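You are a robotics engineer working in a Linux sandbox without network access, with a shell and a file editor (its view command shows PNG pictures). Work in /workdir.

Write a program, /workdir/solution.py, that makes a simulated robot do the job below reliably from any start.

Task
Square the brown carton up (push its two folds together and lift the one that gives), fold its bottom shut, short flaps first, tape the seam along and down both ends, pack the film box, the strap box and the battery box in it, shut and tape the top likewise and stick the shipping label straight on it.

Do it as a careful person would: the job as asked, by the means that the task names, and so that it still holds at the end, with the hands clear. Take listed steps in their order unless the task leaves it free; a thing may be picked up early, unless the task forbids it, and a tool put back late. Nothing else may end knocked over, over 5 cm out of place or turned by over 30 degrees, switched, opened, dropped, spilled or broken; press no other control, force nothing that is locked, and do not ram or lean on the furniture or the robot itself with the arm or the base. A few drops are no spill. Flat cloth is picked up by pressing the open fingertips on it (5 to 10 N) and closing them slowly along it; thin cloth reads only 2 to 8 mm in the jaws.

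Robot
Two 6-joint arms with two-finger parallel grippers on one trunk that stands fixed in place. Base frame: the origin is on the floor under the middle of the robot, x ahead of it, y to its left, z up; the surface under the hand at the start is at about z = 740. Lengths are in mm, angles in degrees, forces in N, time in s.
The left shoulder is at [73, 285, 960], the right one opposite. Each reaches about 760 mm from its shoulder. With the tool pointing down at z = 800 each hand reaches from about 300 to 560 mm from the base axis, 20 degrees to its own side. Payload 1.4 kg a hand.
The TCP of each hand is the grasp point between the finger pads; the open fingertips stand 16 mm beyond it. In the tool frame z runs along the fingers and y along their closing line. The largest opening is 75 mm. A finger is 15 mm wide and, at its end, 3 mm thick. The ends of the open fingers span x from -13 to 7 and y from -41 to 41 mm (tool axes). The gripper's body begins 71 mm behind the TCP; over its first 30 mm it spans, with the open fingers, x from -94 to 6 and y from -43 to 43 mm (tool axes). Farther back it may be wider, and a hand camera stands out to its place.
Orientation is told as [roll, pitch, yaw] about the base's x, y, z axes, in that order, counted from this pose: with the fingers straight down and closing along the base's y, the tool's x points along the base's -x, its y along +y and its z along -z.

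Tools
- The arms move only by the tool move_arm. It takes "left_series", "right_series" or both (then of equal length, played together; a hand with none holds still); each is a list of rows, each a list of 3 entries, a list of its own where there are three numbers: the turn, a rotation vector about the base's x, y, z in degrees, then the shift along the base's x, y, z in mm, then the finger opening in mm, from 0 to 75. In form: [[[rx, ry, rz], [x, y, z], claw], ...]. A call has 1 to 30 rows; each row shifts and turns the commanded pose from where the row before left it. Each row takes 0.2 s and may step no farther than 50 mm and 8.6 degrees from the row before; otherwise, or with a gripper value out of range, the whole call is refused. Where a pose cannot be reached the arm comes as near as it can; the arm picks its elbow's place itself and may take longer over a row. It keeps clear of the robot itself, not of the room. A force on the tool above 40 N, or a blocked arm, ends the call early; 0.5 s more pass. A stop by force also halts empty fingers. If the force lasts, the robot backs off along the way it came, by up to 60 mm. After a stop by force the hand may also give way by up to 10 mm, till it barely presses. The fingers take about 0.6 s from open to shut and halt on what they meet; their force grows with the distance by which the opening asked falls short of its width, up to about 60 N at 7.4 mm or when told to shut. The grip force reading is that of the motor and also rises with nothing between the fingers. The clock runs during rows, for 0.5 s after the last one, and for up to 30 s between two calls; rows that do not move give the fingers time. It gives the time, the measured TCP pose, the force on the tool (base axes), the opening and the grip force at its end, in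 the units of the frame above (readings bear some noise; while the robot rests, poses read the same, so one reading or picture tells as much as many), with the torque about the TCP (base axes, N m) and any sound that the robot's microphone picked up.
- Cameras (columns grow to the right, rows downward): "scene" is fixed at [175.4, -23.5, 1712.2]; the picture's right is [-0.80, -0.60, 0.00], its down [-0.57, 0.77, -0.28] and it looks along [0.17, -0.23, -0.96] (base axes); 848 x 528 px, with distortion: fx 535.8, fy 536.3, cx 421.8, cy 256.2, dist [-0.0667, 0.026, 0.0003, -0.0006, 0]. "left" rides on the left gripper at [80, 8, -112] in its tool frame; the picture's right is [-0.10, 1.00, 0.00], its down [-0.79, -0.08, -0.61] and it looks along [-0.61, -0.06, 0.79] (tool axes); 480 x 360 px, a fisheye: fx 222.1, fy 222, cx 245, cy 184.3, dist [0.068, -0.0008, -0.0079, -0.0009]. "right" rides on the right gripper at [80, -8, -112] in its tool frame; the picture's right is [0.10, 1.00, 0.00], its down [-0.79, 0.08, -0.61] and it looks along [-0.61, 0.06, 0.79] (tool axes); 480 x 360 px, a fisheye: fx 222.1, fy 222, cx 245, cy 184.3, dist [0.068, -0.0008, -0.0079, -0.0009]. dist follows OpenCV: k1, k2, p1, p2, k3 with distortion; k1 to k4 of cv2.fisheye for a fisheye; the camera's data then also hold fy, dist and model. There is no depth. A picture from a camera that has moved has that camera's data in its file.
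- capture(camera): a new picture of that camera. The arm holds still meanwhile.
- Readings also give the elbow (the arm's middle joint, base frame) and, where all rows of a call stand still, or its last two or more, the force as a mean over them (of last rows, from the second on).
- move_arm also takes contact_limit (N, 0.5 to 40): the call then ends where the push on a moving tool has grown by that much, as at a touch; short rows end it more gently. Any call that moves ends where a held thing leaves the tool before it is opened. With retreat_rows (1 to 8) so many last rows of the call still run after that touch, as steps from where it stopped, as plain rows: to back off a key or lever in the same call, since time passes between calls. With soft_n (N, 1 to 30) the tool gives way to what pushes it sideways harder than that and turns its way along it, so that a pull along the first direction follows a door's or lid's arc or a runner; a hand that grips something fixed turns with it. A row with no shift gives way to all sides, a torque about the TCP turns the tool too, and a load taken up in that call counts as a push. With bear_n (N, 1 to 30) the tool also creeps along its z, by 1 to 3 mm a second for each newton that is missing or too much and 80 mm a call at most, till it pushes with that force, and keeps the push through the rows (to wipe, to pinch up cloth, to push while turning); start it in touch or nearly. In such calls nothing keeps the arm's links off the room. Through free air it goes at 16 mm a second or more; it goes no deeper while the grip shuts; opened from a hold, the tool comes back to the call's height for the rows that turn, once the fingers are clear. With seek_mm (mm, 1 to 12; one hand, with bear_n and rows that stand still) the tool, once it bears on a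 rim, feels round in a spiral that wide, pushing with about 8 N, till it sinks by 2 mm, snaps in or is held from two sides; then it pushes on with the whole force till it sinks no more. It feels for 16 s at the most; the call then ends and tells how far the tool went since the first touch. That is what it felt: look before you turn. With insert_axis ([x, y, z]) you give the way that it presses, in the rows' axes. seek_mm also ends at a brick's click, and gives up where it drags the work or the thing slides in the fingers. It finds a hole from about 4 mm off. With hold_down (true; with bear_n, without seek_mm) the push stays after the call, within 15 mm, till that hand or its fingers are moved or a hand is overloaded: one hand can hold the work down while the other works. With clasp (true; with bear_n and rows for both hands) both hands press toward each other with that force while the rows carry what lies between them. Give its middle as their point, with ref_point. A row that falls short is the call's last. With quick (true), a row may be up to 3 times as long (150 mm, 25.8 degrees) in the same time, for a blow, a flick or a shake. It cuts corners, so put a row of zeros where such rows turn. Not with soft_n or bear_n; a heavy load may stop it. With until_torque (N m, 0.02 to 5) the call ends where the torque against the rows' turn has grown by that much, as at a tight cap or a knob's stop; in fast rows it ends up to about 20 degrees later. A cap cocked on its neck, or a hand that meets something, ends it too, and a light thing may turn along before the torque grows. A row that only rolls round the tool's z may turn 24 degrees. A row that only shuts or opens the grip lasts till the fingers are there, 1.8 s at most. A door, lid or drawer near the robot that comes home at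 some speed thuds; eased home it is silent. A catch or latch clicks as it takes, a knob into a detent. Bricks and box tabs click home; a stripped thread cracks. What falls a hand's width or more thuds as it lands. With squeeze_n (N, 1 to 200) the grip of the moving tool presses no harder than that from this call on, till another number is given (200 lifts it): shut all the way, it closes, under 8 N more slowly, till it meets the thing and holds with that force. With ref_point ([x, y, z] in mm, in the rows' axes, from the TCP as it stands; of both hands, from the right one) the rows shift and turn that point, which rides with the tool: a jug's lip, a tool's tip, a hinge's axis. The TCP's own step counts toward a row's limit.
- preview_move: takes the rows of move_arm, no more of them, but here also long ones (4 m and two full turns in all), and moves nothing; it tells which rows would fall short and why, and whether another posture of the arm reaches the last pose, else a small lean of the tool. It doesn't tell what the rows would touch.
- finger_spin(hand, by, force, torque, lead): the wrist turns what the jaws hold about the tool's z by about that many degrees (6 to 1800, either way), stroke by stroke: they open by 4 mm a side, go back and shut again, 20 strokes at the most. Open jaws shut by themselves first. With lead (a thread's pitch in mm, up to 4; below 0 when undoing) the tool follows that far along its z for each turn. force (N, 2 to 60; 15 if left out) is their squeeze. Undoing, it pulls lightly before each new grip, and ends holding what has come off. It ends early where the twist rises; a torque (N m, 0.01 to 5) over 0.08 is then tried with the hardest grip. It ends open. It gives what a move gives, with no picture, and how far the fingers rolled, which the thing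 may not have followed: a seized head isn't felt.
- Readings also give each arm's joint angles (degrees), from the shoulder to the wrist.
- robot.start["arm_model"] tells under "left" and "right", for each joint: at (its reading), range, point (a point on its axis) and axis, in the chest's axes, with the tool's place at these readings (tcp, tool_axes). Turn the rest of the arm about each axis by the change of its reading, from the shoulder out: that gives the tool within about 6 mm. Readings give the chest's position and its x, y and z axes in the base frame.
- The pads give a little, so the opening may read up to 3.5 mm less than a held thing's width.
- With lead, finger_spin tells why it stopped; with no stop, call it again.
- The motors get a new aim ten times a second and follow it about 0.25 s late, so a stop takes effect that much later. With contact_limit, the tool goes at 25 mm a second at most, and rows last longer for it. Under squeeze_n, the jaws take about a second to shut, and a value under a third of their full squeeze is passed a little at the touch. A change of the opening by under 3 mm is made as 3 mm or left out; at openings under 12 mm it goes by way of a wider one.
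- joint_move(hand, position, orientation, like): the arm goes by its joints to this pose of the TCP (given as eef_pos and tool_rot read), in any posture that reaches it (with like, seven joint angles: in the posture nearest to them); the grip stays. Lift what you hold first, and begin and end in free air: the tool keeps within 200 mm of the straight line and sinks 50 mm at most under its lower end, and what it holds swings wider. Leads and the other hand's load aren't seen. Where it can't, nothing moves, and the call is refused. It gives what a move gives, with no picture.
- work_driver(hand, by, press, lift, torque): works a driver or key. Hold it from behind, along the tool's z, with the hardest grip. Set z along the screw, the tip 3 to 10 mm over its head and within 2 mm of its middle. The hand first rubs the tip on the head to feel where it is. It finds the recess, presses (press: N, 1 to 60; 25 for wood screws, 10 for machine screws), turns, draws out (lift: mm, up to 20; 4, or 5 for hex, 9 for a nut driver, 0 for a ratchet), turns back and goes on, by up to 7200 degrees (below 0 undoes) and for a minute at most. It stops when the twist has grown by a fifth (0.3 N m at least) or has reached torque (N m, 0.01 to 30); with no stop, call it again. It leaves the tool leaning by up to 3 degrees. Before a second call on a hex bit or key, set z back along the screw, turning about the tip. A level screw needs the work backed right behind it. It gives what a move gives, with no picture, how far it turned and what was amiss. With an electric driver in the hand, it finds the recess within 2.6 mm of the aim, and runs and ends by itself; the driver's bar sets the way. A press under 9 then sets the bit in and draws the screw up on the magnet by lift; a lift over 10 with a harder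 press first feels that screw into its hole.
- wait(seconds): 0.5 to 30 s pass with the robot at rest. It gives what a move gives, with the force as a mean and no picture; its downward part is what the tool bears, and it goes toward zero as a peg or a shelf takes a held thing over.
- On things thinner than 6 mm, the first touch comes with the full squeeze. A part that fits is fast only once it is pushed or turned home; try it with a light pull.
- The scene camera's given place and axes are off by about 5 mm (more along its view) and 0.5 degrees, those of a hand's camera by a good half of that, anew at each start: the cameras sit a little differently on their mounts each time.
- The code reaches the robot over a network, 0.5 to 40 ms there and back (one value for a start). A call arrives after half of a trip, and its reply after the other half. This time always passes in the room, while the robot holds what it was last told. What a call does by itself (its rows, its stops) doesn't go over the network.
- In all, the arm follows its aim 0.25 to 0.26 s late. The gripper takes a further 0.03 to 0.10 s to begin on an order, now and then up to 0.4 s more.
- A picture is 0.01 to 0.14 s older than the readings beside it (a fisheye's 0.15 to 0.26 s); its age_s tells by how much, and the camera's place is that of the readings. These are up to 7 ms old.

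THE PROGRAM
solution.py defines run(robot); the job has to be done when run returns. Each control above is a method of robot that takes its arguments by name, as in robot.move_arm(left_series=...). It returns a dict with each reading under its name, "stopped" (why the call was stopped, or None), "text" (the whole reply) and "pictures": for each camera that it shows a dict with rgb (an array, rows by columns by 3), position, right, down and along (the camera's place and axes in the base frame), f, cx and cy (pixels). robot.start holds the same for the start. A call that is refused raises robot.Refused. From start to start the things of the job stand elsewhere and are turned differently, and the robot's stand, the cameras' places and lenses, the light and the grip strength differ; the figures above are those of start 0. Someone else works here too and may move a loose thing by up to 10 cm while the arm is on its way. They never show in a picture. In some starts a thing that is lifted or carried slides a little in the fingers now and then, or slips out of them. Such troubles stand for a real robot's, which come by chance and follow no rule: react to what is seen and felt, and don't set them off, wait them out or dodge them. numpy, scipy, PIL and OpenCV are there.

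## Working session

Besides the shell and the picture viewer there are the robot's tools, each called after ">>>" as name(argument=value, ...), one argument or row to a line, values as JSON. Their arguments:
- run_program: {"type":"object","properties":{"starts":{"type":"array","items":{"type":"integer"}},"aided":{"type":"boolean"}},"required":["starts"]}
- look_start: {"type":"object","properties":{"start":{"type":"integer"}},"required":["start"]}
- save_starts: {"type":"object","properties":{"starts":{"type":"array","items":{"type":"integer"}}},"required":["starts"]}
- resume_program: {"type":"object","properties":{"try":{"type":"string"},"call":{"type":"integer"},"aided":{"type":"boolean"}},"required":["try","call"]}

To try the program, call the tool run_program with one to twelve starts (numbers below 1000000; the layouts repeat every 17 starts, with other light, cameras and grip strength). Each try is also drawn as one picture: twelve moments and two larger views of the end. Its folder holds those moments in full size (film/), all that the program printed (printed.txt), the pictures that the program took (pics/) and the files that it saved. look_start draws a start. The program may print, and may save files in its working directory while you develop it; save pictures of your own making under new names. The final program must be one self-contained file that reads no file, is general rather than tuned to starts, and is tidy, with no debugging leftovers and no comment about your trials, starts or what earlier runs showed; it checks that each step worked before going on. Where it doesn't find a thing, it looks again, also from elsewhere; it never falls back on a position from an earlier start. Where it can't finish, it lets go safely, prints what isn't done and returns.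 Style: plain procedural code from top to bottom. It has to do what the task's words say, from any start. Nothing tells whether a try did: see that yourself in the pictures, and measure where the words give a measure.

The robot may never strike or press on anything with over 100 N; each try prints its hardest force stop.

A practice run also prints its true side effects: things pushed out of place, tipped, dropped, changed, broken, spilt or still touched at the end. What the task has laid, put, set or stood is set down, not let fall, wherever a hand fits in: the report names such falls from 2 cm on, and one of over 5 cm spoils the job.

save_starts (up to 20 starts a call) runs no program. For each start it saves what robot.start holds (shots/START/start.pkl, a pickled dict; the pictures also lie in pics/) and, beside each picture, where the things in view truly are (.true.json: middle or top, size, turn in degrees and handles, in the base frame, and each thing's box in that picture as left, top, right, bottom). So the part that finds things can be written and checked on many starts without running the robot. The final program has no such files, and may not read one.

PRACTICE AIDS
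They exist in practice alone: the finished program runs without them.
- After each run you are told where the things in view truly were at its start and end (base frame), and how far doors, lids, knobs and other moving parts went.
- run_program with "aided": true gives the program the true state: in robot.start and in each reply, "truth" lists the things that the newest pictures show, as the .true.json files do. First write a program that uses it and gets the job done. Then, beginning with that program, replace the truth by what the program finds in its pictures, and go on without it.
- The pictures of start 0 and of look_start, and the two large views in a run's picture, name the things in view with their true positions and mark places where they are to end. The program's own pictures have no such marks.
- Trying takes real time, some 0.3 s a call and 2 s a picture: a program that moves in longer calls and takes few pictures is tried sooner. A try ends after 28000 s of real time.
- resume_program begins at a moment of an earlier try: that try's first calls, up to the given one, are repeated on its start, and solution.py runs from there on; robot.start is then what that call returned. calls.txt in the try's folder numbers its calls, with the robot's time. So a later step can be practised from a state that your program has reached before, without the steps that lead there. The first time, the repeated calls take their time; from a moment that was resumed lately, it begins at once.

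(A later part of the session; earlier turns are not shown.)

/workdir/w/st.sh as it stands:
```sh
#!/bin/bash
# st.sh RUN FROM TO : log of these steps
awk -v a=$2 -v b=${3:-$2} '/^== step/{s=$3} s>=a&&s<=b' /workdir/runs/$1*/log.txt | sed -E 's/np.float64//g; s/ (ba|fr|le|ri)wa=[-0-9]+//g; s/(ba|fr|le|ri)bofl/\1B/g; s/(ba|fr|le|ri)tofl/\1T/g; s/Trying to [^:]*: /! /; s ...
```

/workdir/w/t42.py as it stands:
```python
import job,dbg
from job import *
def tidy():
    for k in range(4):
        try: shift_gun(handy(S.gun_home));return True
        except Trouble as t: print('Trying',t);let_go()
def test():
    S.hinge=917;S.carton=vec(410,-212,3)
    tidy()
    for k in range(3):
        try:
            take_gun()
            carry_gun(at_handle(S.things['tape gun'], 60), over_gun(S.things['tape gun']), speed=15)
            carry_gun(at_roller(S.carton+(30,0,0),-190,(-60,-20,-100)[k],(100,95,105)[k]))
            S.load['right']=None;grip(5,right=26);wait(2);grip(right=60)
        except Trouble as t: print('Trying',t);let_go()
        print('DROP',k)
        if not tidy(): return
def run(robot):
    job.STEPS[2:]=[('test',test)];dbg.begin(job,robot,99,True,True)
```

```bash
cd /workdir/w; for s in 57 66 68 73; do echo "--- $s"; W=105 N=34 X="q0\.[0-5]|q-|r tip" ./st.sh 103_start$s 2 | sed 's/see tape gun//; s/\[.heard.*//' | uniq; done
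```

```text
--- 57
== step 2 call 54 t 85.3
   scene [407 -607 11] q0.80  
   right [410 -611 11] q0.85  true [414 -616 769] 10.0
DROP 0
   scene [434 -586 91] q0.63 face down 
   right [440 -584 90] q0.69 face down true [439 -592 767] 92.0
fetch gun True 180 0 12
   scene [434 -586 91] q0.64 face down 
   right [438 -584 90] q0.69 face down true [439 -592 767] 92.0
  hang w 22.0 gf 18.6 [282 -512 998] ('[303 -478 907]', 91.0, 114) F [5 -5 -1] []
  over w 21.8 gf 53.9 [429 -622 1005] ('[480 -602 919]', 8.0, 60) F [-3 8 -7] []
  laid w 21.8 gf 55.0 [347 -653 782] ('[448 -623 770]', 10.0, 3) F [-3 5 4] []
   scene [441 -614 10] q0.80  
   right [443 -618 9] q0.76  true [448 -623 769] 8.0
   scene [411 -598 11] q0.80  
   right [414 -601 11] q0.84  true [418 -606 769] 10.0
DROP 1
   scene [478 -597 112] q0.71 on its roll 
   scene [598 -549 88] q0.74  
fetch gun False 0 0 -28
Trying the tape gun is out of reach
   scene [598 -549 88] q0.74  
fetch gun False 0 0 -29
Trying the tape gun is out of reach
   scene [598 -549 88] q0.74  
fetch gun False 0 0 -28
Trying the tape gun is out of reach
   scene [598 -549 88] q0.74  
fetch gun False 0 0 -29
Trying the tape gun is out of reach
The carton is packed, taped and labelled.
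END t 269.1 calls 151
--- 66
== step 2 call 54 t 83.8
   scene [566 -511 11] q0.76  
   right [570 -511 10] q0.67  true [564 -516 769] 10.0
   scene [485 -478 12] q0.78  
Trying the tape gun lies askew
   scene [485 -478 12] q0.78  
   right [485 -479 11] q0.68  true [483 -483 769] 11.0
   scene [473 -461 11] q0.79  
   right [475 -460 11] q0.69  true [471 -467 769] 10.0
DROP 0
   scene [577 -580 65] q0.75  
UNREACH right [ 571. -632.  879.] [-31.  75.  14.  94.  85. -92.]
   scene [577 -580 65] q0.75  
UNREACH right [ 571. -632.  879.] [-31.  75.  14.  94.  85. -92.]
UNREACH right [ 571. -632.  769.] [-31.  85.  14.  83.  85. -92.]
UNREACH right [ 571. -632.  779.] [-31.  84.  14.  84.  85. -92.]
   scene [589 -577 66] q0.75  
Trying the tape gun lies askew
   scene [589 -577 66] q0.75  
UNREACH right [ 584. -630.  879.] [-30.  75.  14.  93.  85. -92.]
   scene [589 -577 66] q0.75  
UNREACH right [ 584. -630.  879.] [-30.  75.  14.  93.  85. -92.]
UNREACH right [ 584. -630.  769.] [-30.  85.  14.  83.  85. -92.]
UNREACH right [ 584. -630.  779.] [-30.  84.  14.  84.  85. -92.]
   scene [601 -578 68] q0.76  
Trying the tape gun lies askew
   scene [601 -578 68] q0.76  
fetch gun False 0 0 -154
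Trying the tape gun is out of reach
   scene [601 -578 68] q0.76  
--- 68
== step 2 call 54 t 84.3
   scene [357 -659 11] q0.78  
   right [360 -663 10] q0.84  true [364 -666 769] 10.0
STOP row 9 (right hand): the held thing left the tool
Trying an arm was stopped on its way
DROP 0
   scene [337 -688 13] q0.78  
   right [340 -693 12] q0.67  true [344 -695 769] 11.0
   scene [357 -658 11] q0.78  
   right [360 -662 10] q0.83  true [364 -665 769] 9.0
DROP 1
fetch gun False 0 0 12
  hang w 21.9 gf 17.1 [287 -510 999] ('[269 -499 986]', 114.0, 16) F [5 -4 -1] []
  over w 21.9 gf 58.7 [383 -671 1007] ('[387 -692 980]', -169.0, 72) F [-3 11 -8] []
  laid w 21.9 gf 59.4 [265 -692 776] ('[250 -715 772]', -169.0, 2) F [-5 8 4] []
   scene [242 -712 -170] q0.81  true [249 -716 769] -170.0
Trying the tape gun does not lie as it should
   scene [242 -712 -170] q0.81  true [249 -716 769] -170.0
fetch gun False 0 0 12
  hang w 21.9 gf 19.7 [290 -507 1002] ('[243 -536 927]', -171.0, 61) F [2 -5 -2] []
  over w 21.9 gf 59.3 [376 -676 1000] ('[469 -646 1001]', 10.0, 5) F [-3 12 -8] []
  laid w 21.9 gf 59.2 [288 -701 775] ('[379 -666 775]', 12.0, 4) F [-5 7 2] []
   scene [370 -661 15] q0.78  
   right [374 -665 14] q0.83  true [378 -668 769] 14.0
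DROP 2
fetch gun False 0 0 12
Trying the tape gun is not in the fingers
   scene [522 -340 66] q0.72  
fetch gun False 180 0 12
   scene [522 -341 66] q0.72  
  hang w 20.7 gf 12.3 [287 -519 1000] ('[313 -428 980]', 67.0, 27) F [6 -5 -2] []
  over w 20.2 gf 57.5 [379 -672 1001] ('[446 -643 1064]', 12.0, 30) F [-2 10 -6] []
  laid w 20.2 gf 58.7 [275 -691 771] ('[369 -655 784]', 12.0, 7) F [-4 7 2] []
   scene [359 -659 11] q0.78  
--- 73
== step 2 call 54 t 85.0
   scene [415 -614 11] q0.79  
   right [418 -617 11] q0.84  true [414 -616 769] 10.0
DROP 0
Trying the tape gun stands on its edge
   scene [628 -580 64] q0.76  
fetch gun False 0 0 -194
Trying the tape gun is out of reach
   scene [628 -580 64] q0.76  
fetch gun False 0 0 -194
Trying the tape gun is out of reach
   scene [628 -580 64] q0.76  
fetch gun False 0 0 -194
Trying the tape gun is out of reach
The carton is packed, taped and labelled.
END t 291.2 calls 152
```

```bash
cd /workdir/w; W=105 N=200 X="q0\.[0-2]|q-|r tip" ./st.sh 103_start68 2 | sed 's/see tape gun//; s/\[.heard.*//' | awk '/DROP 1/{f=1;n=0} /DROP 2/{f=1;n=0} f&&n++<9'; W=105 N=200 X="q0\.[0-2]|q-|r tip" ./st.sh 103_start73 2 | sed 's/see tape gun//' | awk '/DROP 0/{f=1} f&&n++<12'
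```

```text
DROP 1
   scene [468 -604 79] q0.49 on its roll 
   right [540 -622 29] q0.30  true [477 -607 789] 78.0
   right [490 -610 69] q0.36 on its roll true [477 -607 789] 78.0
   left [522 -687 -64] q0.51  
   left [467 -575 90] q0.46 on its roll 
   right [488 -614 56] q0.36  true [477 -607 789] 78.0
   right [494 -614 67] q0.35 on its roll true [477 -607 789] 78.0
fetch gun False 0 0 12
DROP 2
   scene [456 -356 86] q0.32  
   scene [458 -356 94] q0.50 on its roll 
   right [466 -344 80] q0.51  true [462 -351 798] 95.0
   right [467 -349 90] q0.35 on its roll true [462 -351 798] 95.0
   left [476 -382 -59] q0.36  
   right [452 -348 89] q0.53  true [462 -351 798] 95.0
   right [473 -347 88] q0.33 on its roll true [462 -351 798] 95.0
   right [454 -351 88] q0.44  true [462 -351 798] 95.0
DROP 0
   scene [480 -617 100] q0.57 on its roll 
   scene [542 -602 101] q0.52 on its roll 
Trying the tape gun stands on its edge
   scene [542 -602 101] q0.52 on its roll 
   scene [628 -580 64] q0.76  
fetch gun False 0 0 -194
Trying the tape gun is out of reach
   scene [628 -580 64] q0.76  
fetch gun False 0 0 -194
Trying the tape gun is out of reach
   scene [628 -580 64] q0.76  
```

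```bash
cd /workdir; ls; cat solution.py | head; wc -l w/core.py w/see.py w/job.py
```

```text
pics
runs
shots
solution.py
start0
w
import sys; sys.path.insert(0,'/workdir/w')
from t42 import run
  328 w/core.py
  304 w/see.py
 1134 w/job.py
 1766 total
```

```bash
cd /workdir/w; cat core.py
```

```text
from contextlib import suppress
from itertools import chain

import cv2
import numpy as np
from scipy.spatial.transform import Rotation


class State:
    """What the program knows about the robot and the job."""


class Trouble(Exception):
    """Something is not as it should be."""


def check(condition, trouble):
    if not condition:
        raise Trouble(trouble)


S = State()
HANDS = ('left', 'right')
SIDE = {'left': 1, 'right': -1}
TABLE = 740.0


# ------------------------------------------------------------------ geometry
def vec(*a):
    return np.array(a, float)


def unit(v):
    return np.asarray(v, float) / np.linalg.norm(v)


def sin(a):
    return np.sin(np.radians(a))


def cos(a):
    return np.cos(np.radians(a))


def atan(y, x):
    return np.degrees(np.arctan2(y, x))


def turned(v):
    return Rotation.from_rotvec(np.radians(v)).as_matrix()


def turn_of(R):
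    return np.degrees(Rotation.from_matrix(R).as_rotvec())


def Rx(a):
    return np.array([[1, 0, 0], [0, cos(a), -sin(a)], [0, sin(a), cos(a)]])


def Ry(a):
    return np.array([[cos(a), 0, sin(a)], [0, 1, 0], [-sin(a), 0, cos(a)]])


def Rz(a):
    return np.array([[cos(a), -sin(a), 0], [sin(a), cos(a), 0], [0, 0, 1]])


UP = vec(0, 0, 1)
DOWN = np.diag([-1.0, 1, -1])


def rpy(roll, pitch, yaw=0):
    return Rz(yaw) @ Ry(pitch) @ Rx(roll) @ DOWN


def frame(z, x=None, y=None):
    z = unit(z)
    x = np.cross(y, z) if x is None else np.asarray(x, float)
    x = unit(x - z * (x @ z))
    return np.array([x, np.cross(z, x), z]).T


# ------------------------------------------------------------------ the arms
Q_LOW = vec(-148, -88, 2, -88, 2, -118)
Q_HIGH = vec(173, 118, 175, 88, 178, 118)
WRIST = vec(44, 0, 166.3)
UPPER, FORE, BEND = 264.0, np.hypot(245, 60), atan(60, 245)
FLANGE = np.array([[0, 0, 1.0], [0, 1, 0], [-1, 0, 0]])
STIFFNESS = vec(80, 80, 80, 10, 10, 10)
FRICTION = vec(0.36, 1.2, 1.05, 1.05, 1.05, 1.05)
FLEX = 0.35


def arm_model(h, errors=np.zeros(12)):
    """An arm's place, its tilt and its joints' zeros, given how these differ from the drawing."""
    return vec(60, 300 * SIDE[h], 960) + errors[:3], turned(errors[3:6]), errors[6:12]


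DRAWING = {h: arm_model(h) for h in HANDS}


def links(h, q, arm=None):
    """Points on the six joints' axes, those axes, and the tool's pose."""
    base, tilt, zeros = arm or S.arm[h]
    s, q = -SIDE[h], q + zeros
    Z = tilt @ Rz(s * q[0])
    shoulder = base + Z @ vec(20, 0, 0)
    elbow = shoulder + Z @ Ry(q[1]) @ vec(0, 0, UPPER)
    knuckle = elbow + Z @ Ry(q[1] + q[2] - 90) @ vec(245, 0, 60)
    R4 = Z @ Ry(q[1] + q[2] - 90 + q[3])
    wrist = knuckle + 74 * R4[:, 0]
    R = R4 @ Rz(SIDE[h] * (q[4] - 90)) @ Rx(s * q[5]) @ FLANGE
    points = np.array([base, shoulder, elbow, knuckle, wrist, wrist])
    axes = np.array([s * Z[:, 2], Z[:, 1], Z[:, 1], Z[:, 1], SIDE[h] * R4[:, 2], s * R[:, 2]])
    return points, axes, wrist + R @ WRIST, R


def fk(h, q, arm=None):
    return links(h, q, arm)[2:]


def ik(h, p, R):
    """Joint angles for a pose, and how many degrees they keep from their ends."""
    base, tilt, zeros = S.arm[h]
    s = -SIDE[h]
    W = (p - R @ WRIST - base) @ tilt
    a = atan(W[1], W[0])
    local = Rz(-a) @ tilt.T @ R
    d = local[:, 2]
    side = np.degrees(np.arcsin(np.clip(d[1], -1, 1)))
    dip = (atan(-d[2], d[0]) + 120) % 360 - 120
    u, v = np.hypot(W[0], W[1]) - 20 - 74 * cos(dip), W[2] + 74 * sin(dip)
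    D = np.hypot(u, v)
    inner = np.degrees(np.arccos(np.clip((UPPER ** 2 + FORE ** 2 - D * D) / (2 * UPPER * FORE), -1, 1)))
    lift = np.degrees(np.arccos(np.clip((UPPER ** 2 + D * D - FORE ** 2) / (2 * UPPER * D), -1, 1)))
    q2, q3 = atan(u, v) - lift, 180 - inner + BEND
    M = (Ry(dip) @ Rz(side)).T @ local @ FLANGE.T
    q = vec(s * a, q2, q3, dip - (q2 + q3 - 90), 90 + SIDE[h] * side, s * atan(M[2, 1], M[1, 1])) - zeros
    return q, min((q - Q_LOW).min(), (Q_HIGH - q).min(), (UPPER + FORE - D) * 0.8)


def margin(h, way):
    return ik(h, way[0], way[1])[1]


def azimuth(h, p):
    return atan(p[1] - 300 * SIDE[h], p[0] - 60)


def eased(h, way, heading=None):
    """The waypoint, with the fingers leaning outward, or toward the heading, as far as its reach asks."""
    axis = Rz(azimuth(h, way[0]) if heading is None else heading) @ vec(0, -1, 0)
    leaning = [(way[0], turned(axis * a) @ way[1], *way[2:]) for a in range(0, 60, 4)]
    return next((w for w in leaning if margin(h, w) > 4), max(leaning, key=lambda w: margin(h, w)))


def give(h, q, wrench):
    """How far the soft joints yield (degrees) while the tool exerts a wrench about its TCP."""
    points, axes, p, R = links(h, q)
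    moments = np.cross((p - points) / 1000, wrench[:3]) + wrench[3:]
    return np.degrees((axes * moments).sum(1) / STIFFNESS)


def read_pose(h):
    return np.array(S.reply[h + '_eef_pos']), rpy(*S.reply[h + '_tool_rot'])


def pose(h):
    return fk(h, joints(h))


def joints(h):
    return np.array(S.reply[h + '_joint angles'])[[0, 1, 3, 4, 5, 6]]


def width(h):
    return S.reply[h + '_width']


def at(p, R, point=(0, 0, 0), push=(0, 0, 0), claw=None):
    """A waypoint: the tool's point (tool axes) is at p and pushes with that force."""
    arm, push = R @ vec(*point), vec(*push)
    return vec(*p) - arm + FLEX * push, R, np.r_[push, np.cross(arm / 1000, push)], claw


def tip(p, R, push=(0, 0, 0), claw=None, side=0):
    """A waypoint for the fingertips, or with side for one of them."""
    return at(p, R, (0, side, 16), push, claw)


def start_arms(robot):
    S.robot, S.reply, S.arm = robot, robot.start, dict(DRAWING)
    S.sent, S.aim, S.drag, S.claw, S.load, S.last = {}, {}, {}, {}, {}, {}
    S.height, S.heard = 1010, []
    for h in HANDS:
        S.claw[h], S.load[h] = float(np.clip(width(h), 0, 75)), None
        take_reading(h)


def take_reading(h):
    S.sent[h], S.aim[h] = read_pose(h), (*pose(h), np.zeros(6), None)
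    S.drag[h], S.last[h] = np.zeros(6), joints(h)


def command(h, q, wrench):
    """The pose to ask for, so that the arm comes to q against its load and its joints' friction."""
    if S.load[h] is not None:
        weight, centre = S.load[h]
        wrench = wrench + np.r_[weight * UP, np.cross(fk(h, q)[1] @ centre / 1000, weight * UP)]
    q = q + give(h, q, wrench)
    S.drag[h] = np.clip(S.drag[h] + (q - S.last[h]) * 5, -1, 1)
    S.last[h] = q
    q = q + S.drag[h] * FRICTION
    q[2] = max(q[2], BEND + 6)
    return fk(h, np.clip(q, Q_LOW + 0.5, Q_HIGH - 0.5), DRAWING[h])


def start_afresh(h):
    """After a stop the commanded pose is not known exactly, so it is set anew to where the hand is."""
    take_reading(h)
    p, R = command(h, joints(h), np.zeros(6))
    angles = Rotation.from_matrix(R @ DOWN).as_euler('xyz', degrees=True)
    with suppress(S.robot.Refused):
        S.reply = S.robot.joint_move(hand=h, position=p.tolist(), orientation=angles.tolist(), like=S.reply[h + '_joint angles'])
        S.sent[h] = (p, R)


def softness(h, way, direction):
    """By how many mm the hand gives for each newton with which it pushes."""
    q = ik(h, *way[:2])[0]
    return np.linalg.norm(fk(h, q + give(h, q, np.r_[direction, 0, 0, 0]))[0] - fk(h, q)[0])


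def rows_needed(a, b, speed, turn):
    far = max(np.linalg.norm(b[0] - a[0]) / speed, np.linalg.norm(turn_of(b[1] @ a[1].T)) / turn)
    return max(1, int(np.ceil(far - 1e-6)))


def between(a, b, t):
    return a[0] + (b[0] - a[0]) * t, turned(turn_of(b[1] @ a[1].T) * t) @ a[1]


def move(speed=30, turn=6, rest=0, swing=False, options={}, **ways):
    """Takes each hand through its waypoints, in straight lines or (swing) by its joints.
    Speed and turn are per row."""
    ways = {h: [w] if isinstance(w, tuple) else list(w) for h, w in ways.items()}
    rows = {h: [] for h in ways}
    sent = dict(S.sent)
    for k in range(max(map(len, ways.values()))):
        goal = {h: w[min(k, len(w) - 1)] for h, w in ways.items()}
        ends = {h: (ik(h, *S.aim[h][:2])[0], ik(h, *goal[h][:2])[0]) for h in ways}
        n = max(rows_needed(S.aim[h], goal[h], speed, turn) for h in ways)
        if swing:
            n = max([n] + [int(abs(b - a).max() / turn) for a, b in ends.values()])
        for h in ways:
            S.claw[h] = S.claw[h] if goal[h][3] is None else float(goal[h][3])
            if margin(h, goal[h]) < -1: print('UNREACH', h, goal[h][0].round(), ends[h][1].round())  # DEV
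        for t in np.arange(1, n + 1) / n:
            step = {}
            for h in ways:
                a, b = ends[h]
                q = a + (b - a) * t if swing else ik(h, *between(S.aim[h], goal[h], t))[0]
                step[h] = command(h, q, S.aim[h][2] + (goal[h][2] - S.aim[h][2]) * t)
            parts = max(rows_needed(sent[h], step[h], 48, 8.3) for h in ways)
            for h in ways:
                rows[h] += [(*between(sent[h], step[h], (i + 1) / parts), S.claw[h]) for i in range(parts)]
            sent.update(step)
        S.aim.update(goal)
    for h in ways:
        rows[h] += rows[h][-1:] * rest
    play(rows, options)


def play(rows, options):
    for first in range(0, max(map(len, rows.values())), 30):
        series, sent = {}, dict(S.sent)
        for h in rows:
            series[h + '_series'] = []
            for p, R, claw in rows[h][first:first + 30]:
                series[h + '_series'].append([turn_of(R @ sent[h][1].T).tolist(), (p - sent[h][0]).tolist(), claw])
                sent[h] = (p, R)
        S.reply, S.sent = S.robot.move_arm(**series, **options), sent
        S.heard += [line for line in S.reply['text'].split('\n') if line.startswith('heard')]
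        if S.reply['stopped'] or 'out of reach' in S.reply['text']:
            print('STOP', str(S.reply['stopped'] or [l for l in S.reply['text'].split('\n') if 'out of reach' in l]).replace('stopped in ', '').split('(the readings')[0].split('; the commanded')[0])  # DEV
            for h in HANDS:
                start_afresh(h)
            raise Trouble('an arm was stopped on its way')


def raised(h, way):
    return eased(h, (vec(*way[0][:2], max(way[0][2], S.height)), way[1], np.zeros(6), None))


def travel(speed=20, **ways):
    """Up, across above everything on the table, and down to the waypoint."""
    low = {h: raised(h, S.aim[h]) for h in ways if S.aim[h][0][2] < S.height - 5}
    high = {h: (*raised(h, w)[:3], w[3]) for h, w in ways.items()}
    if low:
        move(speed=35, **low)
    move(speed=45, turn=8, swing=True, **high)
    if any(w[0][2] < S.height for w in ways.values()):
        move(speed=speed, **ways)


def grip(rest=2, **claws):
    with suppress(Trouble):
        return move(rest=rest, **{h: (*S.aim[h][:3], claw) for h, claw in claws.items()})
    move(rest=rest, **{h: S.aim[h] for h in claws})


def shifted(h, d, claw=None):
    return S.aim[h][0] + d, S.aim[h][1], np.zeros(6), claw


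def wait(seconds):
    S.reply = S.robot.wait(seconds=seconds)


def fingertips(h):
    p, R = pose(h)
    return p + 16 * R[:, 2]


def together(*steps):
    """Turns a row of steps for both hands into each hand's waypoints."""
    return {h: [step[h] for step in steps] for h in steps[0]}
```

```bash
cd /workdir/w; cat see.py
```

```text
from core import *  # DEV


# ------------------------------------------------------------------ cameras
def project(pic, P):
    x, y, z = np.moveaxis((P - pic['position']) @ pic['axes'], -1, 0)
    k = pic['dist']
    if pic['model'] == 'fisheye':
        r = np.hypot(x, y) + 1e-9
        t = np.minimum(np.arctan2(r, z), 1.5)
        u, v = np.array([x, y]) * t * np.polyval([*k[3::-1], 1], t * t) / r
    else:
        x, y = np.array([x, y]) / np.maximum(z, 1)
        r2 = x * x + y * y
        s = 1 + r2 * (k[0] + r2 * (k[1] + r2 * k[4]))
        u = x * s + 2 * k[2] * x * y + k[3] * (r2 + 2 * x * x)
        v = y * s + 2 * k[3] * x * y + k[2] * (r2 + 2 * y * y)
    return np.stack([pic['f'] * u + pic['cx'], pic['fy'] * v + pic['cy']], -1)


def placed(pic, errors):
    """The picture with its camera's place, corrected by the errors of the camera and its arm."""
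    camera = pic['camera']
    p, R = (0, np.eye(3)) if camera == 'scene' else fk(camera, pic['joints'], arm_model(camera, errors[6:]))
    return dict(pic, position=p + R @ (pic['place'] + errors[:3]), axes=R @ turned(errors[3:6]) @ pic['turn'])


def tones_of(rgb, camera):
    """Redness, blueness and lightness, counted from those of the teal table, the least red of all large surfaces.
    What is too bright for the camera counts as white."""
    r, g, b = np.log(cv2.GaussianBlur(rgb.astype(np.float32), (0, 0), 0.7) + 4).transpose(2, 0, 1)
    tones = np.dstack([r - g, b - g, g])
    lit = tones[g > 3.8]
    if camera not in S.teal:
        S.teal[camera] = np.median(lit[lit[:, 0] <= np.percentile(lit[:, 0], 10)], axis=0)
    teal = lit[(abs(lit - S.teal[camera])[:, :2] < (0.18, 0.14)).all(1)]
    tones -= np.median(teal, axis=0) if len(teal) > 0.04 * g.size else S.teal[camera]
    tones[(np.maximum(r, b) > 5.51) & (g > 5.2), :2] = 0.35, -0.03
    return tones


def take(camera):
    pic = dict(S.robot.capture(camera=camera)['pictures'][camera], camera=camera)
    pic['place'], pic['turn'] = np.array(pic['position']), np.array([pic['right'], pic['down'], pic['along']]).T
    if camera != 'scene':
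        p, R = read_pose(camera)
        pic.update(place=(pic['place'] - p) @ R, turn=R.T @ pic['turn'], joints=joints(camera))
    pic['tones'] = tones_of(pic['rgb'], camera)
    S.keep(pic)  # DEV
    return placed(pic, S.errors[camera])


def sample(image, uv):
    return cv2.remap(image, uv.astype(np.float32), None, cv2.INTER_LINEAR, borderValue=(9, 9, 9))


COLOURS = {'table': ((-0.25, 0.16), (-0.09, 0.12), (-1.3, 0.6)),
           'floor': ((0.33, 0.55), (-0.2, 0.1), (-1.3, 0.6)),
           'brown': ((0.44, 0.8), (-0.58, -0.2), (-1.6, 0.6)),
           'deep brown': ((0.55, 0.85), (-0.85, -0.35), (-3, -0.6)),
           'green': ((-1.2, 0.2), (-0.7, -0.13), (-1.6, 0.6)),
           'blue': ((-1.2, 0.22), (0.17, 1.2), (-1.8, 0.6)),
           'cream': ((0.27, 0.5), (-0.19, 0.02), (-0.6, 1.2)),
           'white': ((0.22, 0.48), (-0.1, 0.12), (0.1, 1.2)),
           'grey': ((0.22, 0.5), (-0.18, 0.12), (-0.9, 0.7)),
           'dark': ((0.1, 0.48), (-0.1, 0.25), (-3, -0.12)),
           'orange': ((0.66, 1.1), (-1.6, -0.58), (-1.8, 0.6)),
           'red': ((1.12, 3), (-0.5, 0.2), (-2.5, 0.3))}
BLENDS = {'card': ('brown', 'deep brown'), 'taped card': ('brown', 'deep brown', 'orange')}


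def coloured(tones, colour):
    ranges = [np.array(COLOURS[name]).T for name in BLENDS.get(colour, (colour,))]
    return np.any([((tones > low) & (tones < high)).all(-1) for low, high in ranges], axis=0).astype(np.float32)


# ------------------------------------------------------------------ finding things
def block(x, y, z):
    return np.array([(a, b, c) for a in x for b in y for c in z], float)


def drum(x, y, radius, z):
    return np.array([(x + radius * cos(a), y + radius * sin(a), c) for a in range(0, 360, 20) for c in z])


def frame_of(place, z=0):
    """Turns coordinates of a thing at place (x, y, yaw) into those of the base."""
    return lambda *p: vec(place[0], place[1], z) + np.squeeze(np.array(p, float)) @ Rz(place[2]).T


def plan_view(pic, centre, half, step):
    """The picture as it lies on the level plane through centre, with x down the rows."""
    grid = np.arange(-(half // step), half // step + 1) * step
    P = centre + np.dstack([*np.meshgrid(grid, grid, indexing='ij'), np.zeros((len(grid),) * 2)])
    return dict(tones=sample(pic['tones'], project(pic, P)), points=P, eye=pic['position'], step=step)


def paint(view, shape, place):
    """Which of a shape's layers each pixel of the view would show, 0 for none."""
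    eye, corner = view['eye'], view['points'][0, 0]
    image = np.zeros(view['tones'].shape[:2], np.uint8)
    for number, (colour, solids) in enumerate(shape, 1):
        for solid in solids:
            rays = frame_of(place)(solid) - eye
            P = eye + rays * ((corner[2] - eye[2]) / np.minimum(rays[:, 2:], -5))
            outline = cv2.convexHull(((P - corner)[:, 1::-1] / view['step'] * 16).astype(np.int32))
            cv2.fillConvexPoly(image, outline, number, shift=4)
    return image


def evidence(view, shape):
    """For each layer of a shape, how far each pixel speaks for it or against it."""
    table = coloured(view['tones'], 'table')
    return [coloured(view['tones'], colour) - table for colour, solids in shape]


def extent(shape):
    P = np.vstack([solid for colour, solids in shape for solid in solids])
    return (P[:, 2].min() + P[:, 2].max()) / 2, np.hypot(P[:, 0], P[:, 1]).max()


def ring(image, gap, breadth):
    near, far = [cv2.dilate(image, np.ones((2 * n + 1,) * 2)) > 0 for n in (gap, gap + breadth)]
    return far & ~near


def search(pic, shape, near, reach, turn):
    """The rough place, within reach and turn of near, that suits a shape standing free on the table."""
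    z, radius = extent(shape)
    half = radius * 1.3 + 60
    view, small = [plan_view(pic, vec(*near[:2], z), h, 4) for h in (half + reach, half)]
    inside = evidence(view, shape)
    around = coloured(view['tones'], 'table') - coloured(view['tones'], shape[-1][0])
    best, rim = [], len(small['tones']) // 2
    for yaw in near[2] + np.arange(-turn, turn + 1, 6):
        image = paint(small, shape, (*near[:2], yaw))
        pairs = [(w, image == number) for number, w in enumerate(inside, 1)] + [(0.7 * around, ring(image, 1, 3))]
        score = sum(cv2.matchTemplate(w, np.float32(mask / (mask.sum() + 1)), cv2.TM_CCORR) for w, mask in pairs)
        i, j = np.unravel_index(score.argmax(), score.shape)
        best.append((score.max(), *view['points'][i + rim, j + rim, :2], yaw))
    return np.array(max(best)[1:])


def fit(pic, shape, place, steps=(8, 4, 2, 1)):
    """The best place near the given one, and how well it suits: 1 if the shape has its colours all over,
    less where bare table shows within its outline, its colour goes on outside, or its last layer is missing."""
    z, radius = extent(shape)
    view = plan_view(pic, vec(*place[:2], z), radius * 1.5 + 70, 1 + radius // 120 * 0.5)
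    weights = evidence(view, shape)

    def shown(p):
        image = paint(view, shape, p)
        return np.concatenate([w[image == number] for number, w in enumerate(weights, 1)])

    ways = [np.array(w) * (1, 1, 60 / radius) for w in np.vstack([np.eye(3), -np.eye(3)])]
    score = shown(place).sum()
    for step in steps:
        for _ in range(12):
            better, p = max(((shown(place + step * w).sum(), place + step * w) for w in ways), key=lambda t: t[0])
            if better <= score:
                break
            score, place = better, p
    within, image = shown(place), paint(view, shape, place)
    spilt, last = np.sum(weights[-1][ring(image, 0, 20)] > 0), weights[-1][image == len(shape)]
    return place, min((within.sum() - spilt) / (len(within) + 1), last.sum() / (len(last) + 1) + 0.25)


def locate(pic, shape, near, reach=110, turn=30):
    return fit(pic, shape, search(pic, shape, near, reach, turn))


def lying_carton(angle, far=126):
    """The carton on its side, its side walls at that angle to the table."""
    low = [block((-126, far), (y,), (743,)) for y in (-113, 113)]
    high = [edge + vec(0, -154 * cos(angle), 5 + 150 * sin(angle)) for edge in low]
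    return [('taped card', [np.vstack(wall) for wall in (low, high, (low[0], high[0]), (low[1], high[1]))])]


def standing_carton(hinge, far=0, near=0, short=0):
    """The carton on end, with its upper flaps folded in by so many degrees. Bottom up, it is open below."""
    solids = [block((-78, 78), (-113, 113), (TABLE, TABLE + 4))] if hinge < 900 else []
    for s, long in ((1, far), (-1, near)):
        solids += [block((s * 75, s * 79), (-114, 114), (TABLE, hinge)), block((-79, 79), (s * 110, s * 114), (TABLE, hinge))]
        solids.append(np.vstack([block((s * (x - r * sin(long)),), (-111, 111), (hinge + r * cos(long),))
                                 for r in (0, 75) for x in (75, 79)]))
        solids.append(np.vstack([block((-74, 74), (s * (y - r * sin(short)),), (hinge + r * cos(short),))
                                 for r in (0, 72) for y in (110, 114)]))
    return [('taped card', solids)]


def box_shape(name, floor):
    colour, size = BOXES[name]
    return [(colour, [block(*np.outer(size[:2], (-0.5, 0.5)), (floor, floor + size[2]))])]


def gun_on_edge(side, pitch):
    """The tape gun standing on the end of its handle and on its roll (side 1) or its roller."""
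    R = Ry(-pitch) @ Rx(-90 * side)
    head = np.vstack([drum(37, 8, 54, (-24, 24)), drum(138, -48, 15, (-24, 24))]) @ R.T
    handle = block((-150, -26), (-29, -5), (-15, 15)) @ R.T
    lift = (TABLE - head[:, 2].min()) * UP
    return [('orange', [head + lift]), ('red', [handle + lift])]


BOXES = {'film box': ('green', vec(114, 56, 38)), 'strap box': ('cream', vec(100, 50, 40)),
         'battery box': ('blue', vec(76, 48, 30))}
SHAPES = {name: {'face up': box_shape(name, TABLE)} for name in BOXES}
SHAPES['label'] = {'face up': [('dark', [block((-34, 85), (-60, 60), (TABLE, 813))]),
                               ('white', [block((-57, 57), (-38, 38), (815,))])]}
SHAPES['tape gun'] = {
    'face up': [('orange', [drum(37, 8, 54, (745, 793))]),
                ('red', [drum(37, 8, 35, (796,)), block((-150, -26), (-29, -5), (754, 784))])],
    'face down': [('orange', [drum(37, -8, 54, (741, 789))]), ('red', [drum(37, -8, 35, (789,))]),
                  ('grey', [np.array([(-47, -23, 787), (58, -23, 794), (138, 52, 799), (-47, 34, 787)])]),
                  ('red', [block((-150, -50), (5, 29), (746, 776))])],
    'on its roll': gun_on_edge(1, 21), 'on its roller': gun_on_edge(-1, 7)}
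FLAT_CARTON = [('card', [block((-125, 125), (-258, 108), (745, 751))])]


# ------------------------------------------------------------------ calibration
SPREAD = {'scene': [6] * 3 + [0.5] * 3, 'landmarks': [50, 50, 10] + [20] * 4}
SPREAD['left'] = SPREAD['right'] = [2.5] * 3 + [0.3] * 3 + [9, 9, 5, 0.7, 0.7, 0.1] + [1, 1, 1, 2.5, 2, 4]


def landmarks(marks):
    """Points on the edges of the flat carton and of the table, and the edges' outward normals."""
    carton = [(x, s * (185 if abs(x) < 50 else 182), 750 - 2.5 * s, 0, s, 0)
              for x in (-110, -90, -70, -30, -10, 10, 30, 70, 90, 110) for s in (1, -1)]
    carton += [(s * 126, y, 752.5, s, 0, 0) for y in range(-175, 25, 12) for s in (1, -1)]
    carton += [(s * 124, y, 747, s, 0, 0) for y in range(50, 180, 20) for s in (1, -1)]
    carton = np.array(carton, float)
    near, far, right, left = marks[3:]
    table = [(x, y, TABLE, s, 0, 0) for x, s in ((near, -1), (far, 1)) for y in np.linspace(right + 30, left - 30, 40)]
    table += [(x, y, TABLE, 0, s, 0) for y, s in ((right, -1), (left, 1)) for x in np.linspace(near + 30, far - 30, 24)]
    both = np.vstack([np.c_[frame_of(marks)(carton[:, :3] - vec(0, 75, 0)), carton[:, 3:] @ Rz(marks[2]).T], table])
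    return both[:, :3], both[:, 3:], np.arange(len(both)) < len(carton)


def edges(pic, marks, reach):
    """Looks across each landmark for its edge: which were found, where, and the way across."""
    P, normal, of_carton = landmarks(marks)
    uv = project(pic, P)
    across = (project(pic, P + np.cross(normal, UP)) - uv)[:, ::-1] * (1, -1)
    across *= np.sign(((project(pic, P + normal) - uv) * across).sum(1, keepdims=True))
    across /= np.linalg.norm(across, axis=1, keepdims=True) + 1e-9
    steps = np.arange(-reach - 4, reach + 4.1, 0.5)
    lines = uv[:, None] + steps[:, None] * across[:, None]
    tones, rgb = sample(pic['tones'], lines), sample(pic['rgb'].astype(np.float32), lines)
    brown, table, floor = [coloured(tones, colour) for colour in ('card', 'table', 'floor')]

    def ahead(a, n):
        return np.roll(a, -n, 1)

    fits = np.where(of_carton[:, None], ahead(brown, -5) * ahead(brown, -8) * (1 - ahead(brown, 5)) * ahead(table, 8),
                    ahead(table, -5) * ahead(table, -8) * ahead(floor, 5) * ahead(floor, 8))
    signal = np.where(of_carton[:, None], rgb[..., 0], rgb[..., 1] - rgb[..., 0])
    drop = ahead(signal, -2) - ahead(signal, 2)
    best = (drop * fits)[:, 8:-8].argmax(1) + 8
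    rows, around = np.arange(len(P))[:, None], best[:, None] + np.arange(-3, 4)
    weight = np.maximum(drop[rows, around] - 0.3 * drop[rows, best[:, None]], 1e-9)
    offset = (weight * steps[around]).sum(1) / weight.sum(1)
    found = (drop * fits)[rows[:, 0], best] > 10
    return found, (uv + across * offset[:, None])[found], across[found]


def calibrate(pics, marks):
    """Finds the errors of arms and cameras with which all pictures agree about the landmarks.
    Returns the landmarks and the pixels by which they still disagree."""
    cuts = np.cumsum([len(s) for s in SPREAD.values()])[:-1]
    spread = np.concatenate(list(SPREAD.values()))

    def parts(x):
        errors = dict(zip(SPREAD, np.split(x * spread, cuts)))
        return errors, marks + errors['landmarks']

    def misses(x, seen):
        errors, now = parts(x)
        P = landmarks(now)[0]
        return np.concatenate([((project(placed(pic, errors[pic['camera']]), P[found]) - uv) * across).sum(1)
                               for pic, (found, uv, across) in zip(pics, seen)])

    x = np.zeros(len(spread))
    for reach in (40, 30, 20, 12, 8, 5, 3, 3):
        errors, now = parts(x)
        seen = [edges(placed(pic, errors[pic['camera']]), now, reach) for pic in pics]
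        miss = misses(x, seen)
        slope = np.array([misses(x + d, seen) - miss for d in np.eye(len(x)) * 0.01]).T / 0.01
        step = np.zeros(len(x))
        for _ in range(8):
            weighted = slope.T * (0.5 / (1 + ((miss + slope @ step) / (0.2 * reach)) ** 2))
            step = -np.linalg.solve(weighted @ slope + np.eye(len(x)), weighted @ miss + x)
        x += step
    S.errors, now = parts(x)
    S.arm = {h: arm_model(h, S.errors[h][6:]) for h in HANDS}
    return now, np.median(abs(miss))


def table_edges(pic):
    """Its near, far, right and left edge, as far as the picture shows the table."""
    view = plan_view(pic, vec(550, -200, TABLE), 900, 4)
    table = cv2.morphologyEx(coloured(view['tones'], 'table'), cv2.MORPH_OPEN, np.ones((5, 5)))
    P = view['points'][table > 0]
    check(len(P), 'the table is not to be seen')
    return np.r_[np.percentile(P[:, 0], (0.2, 99.8)), np.percentile(P[:, 1], (0.2, 99.8))]
```

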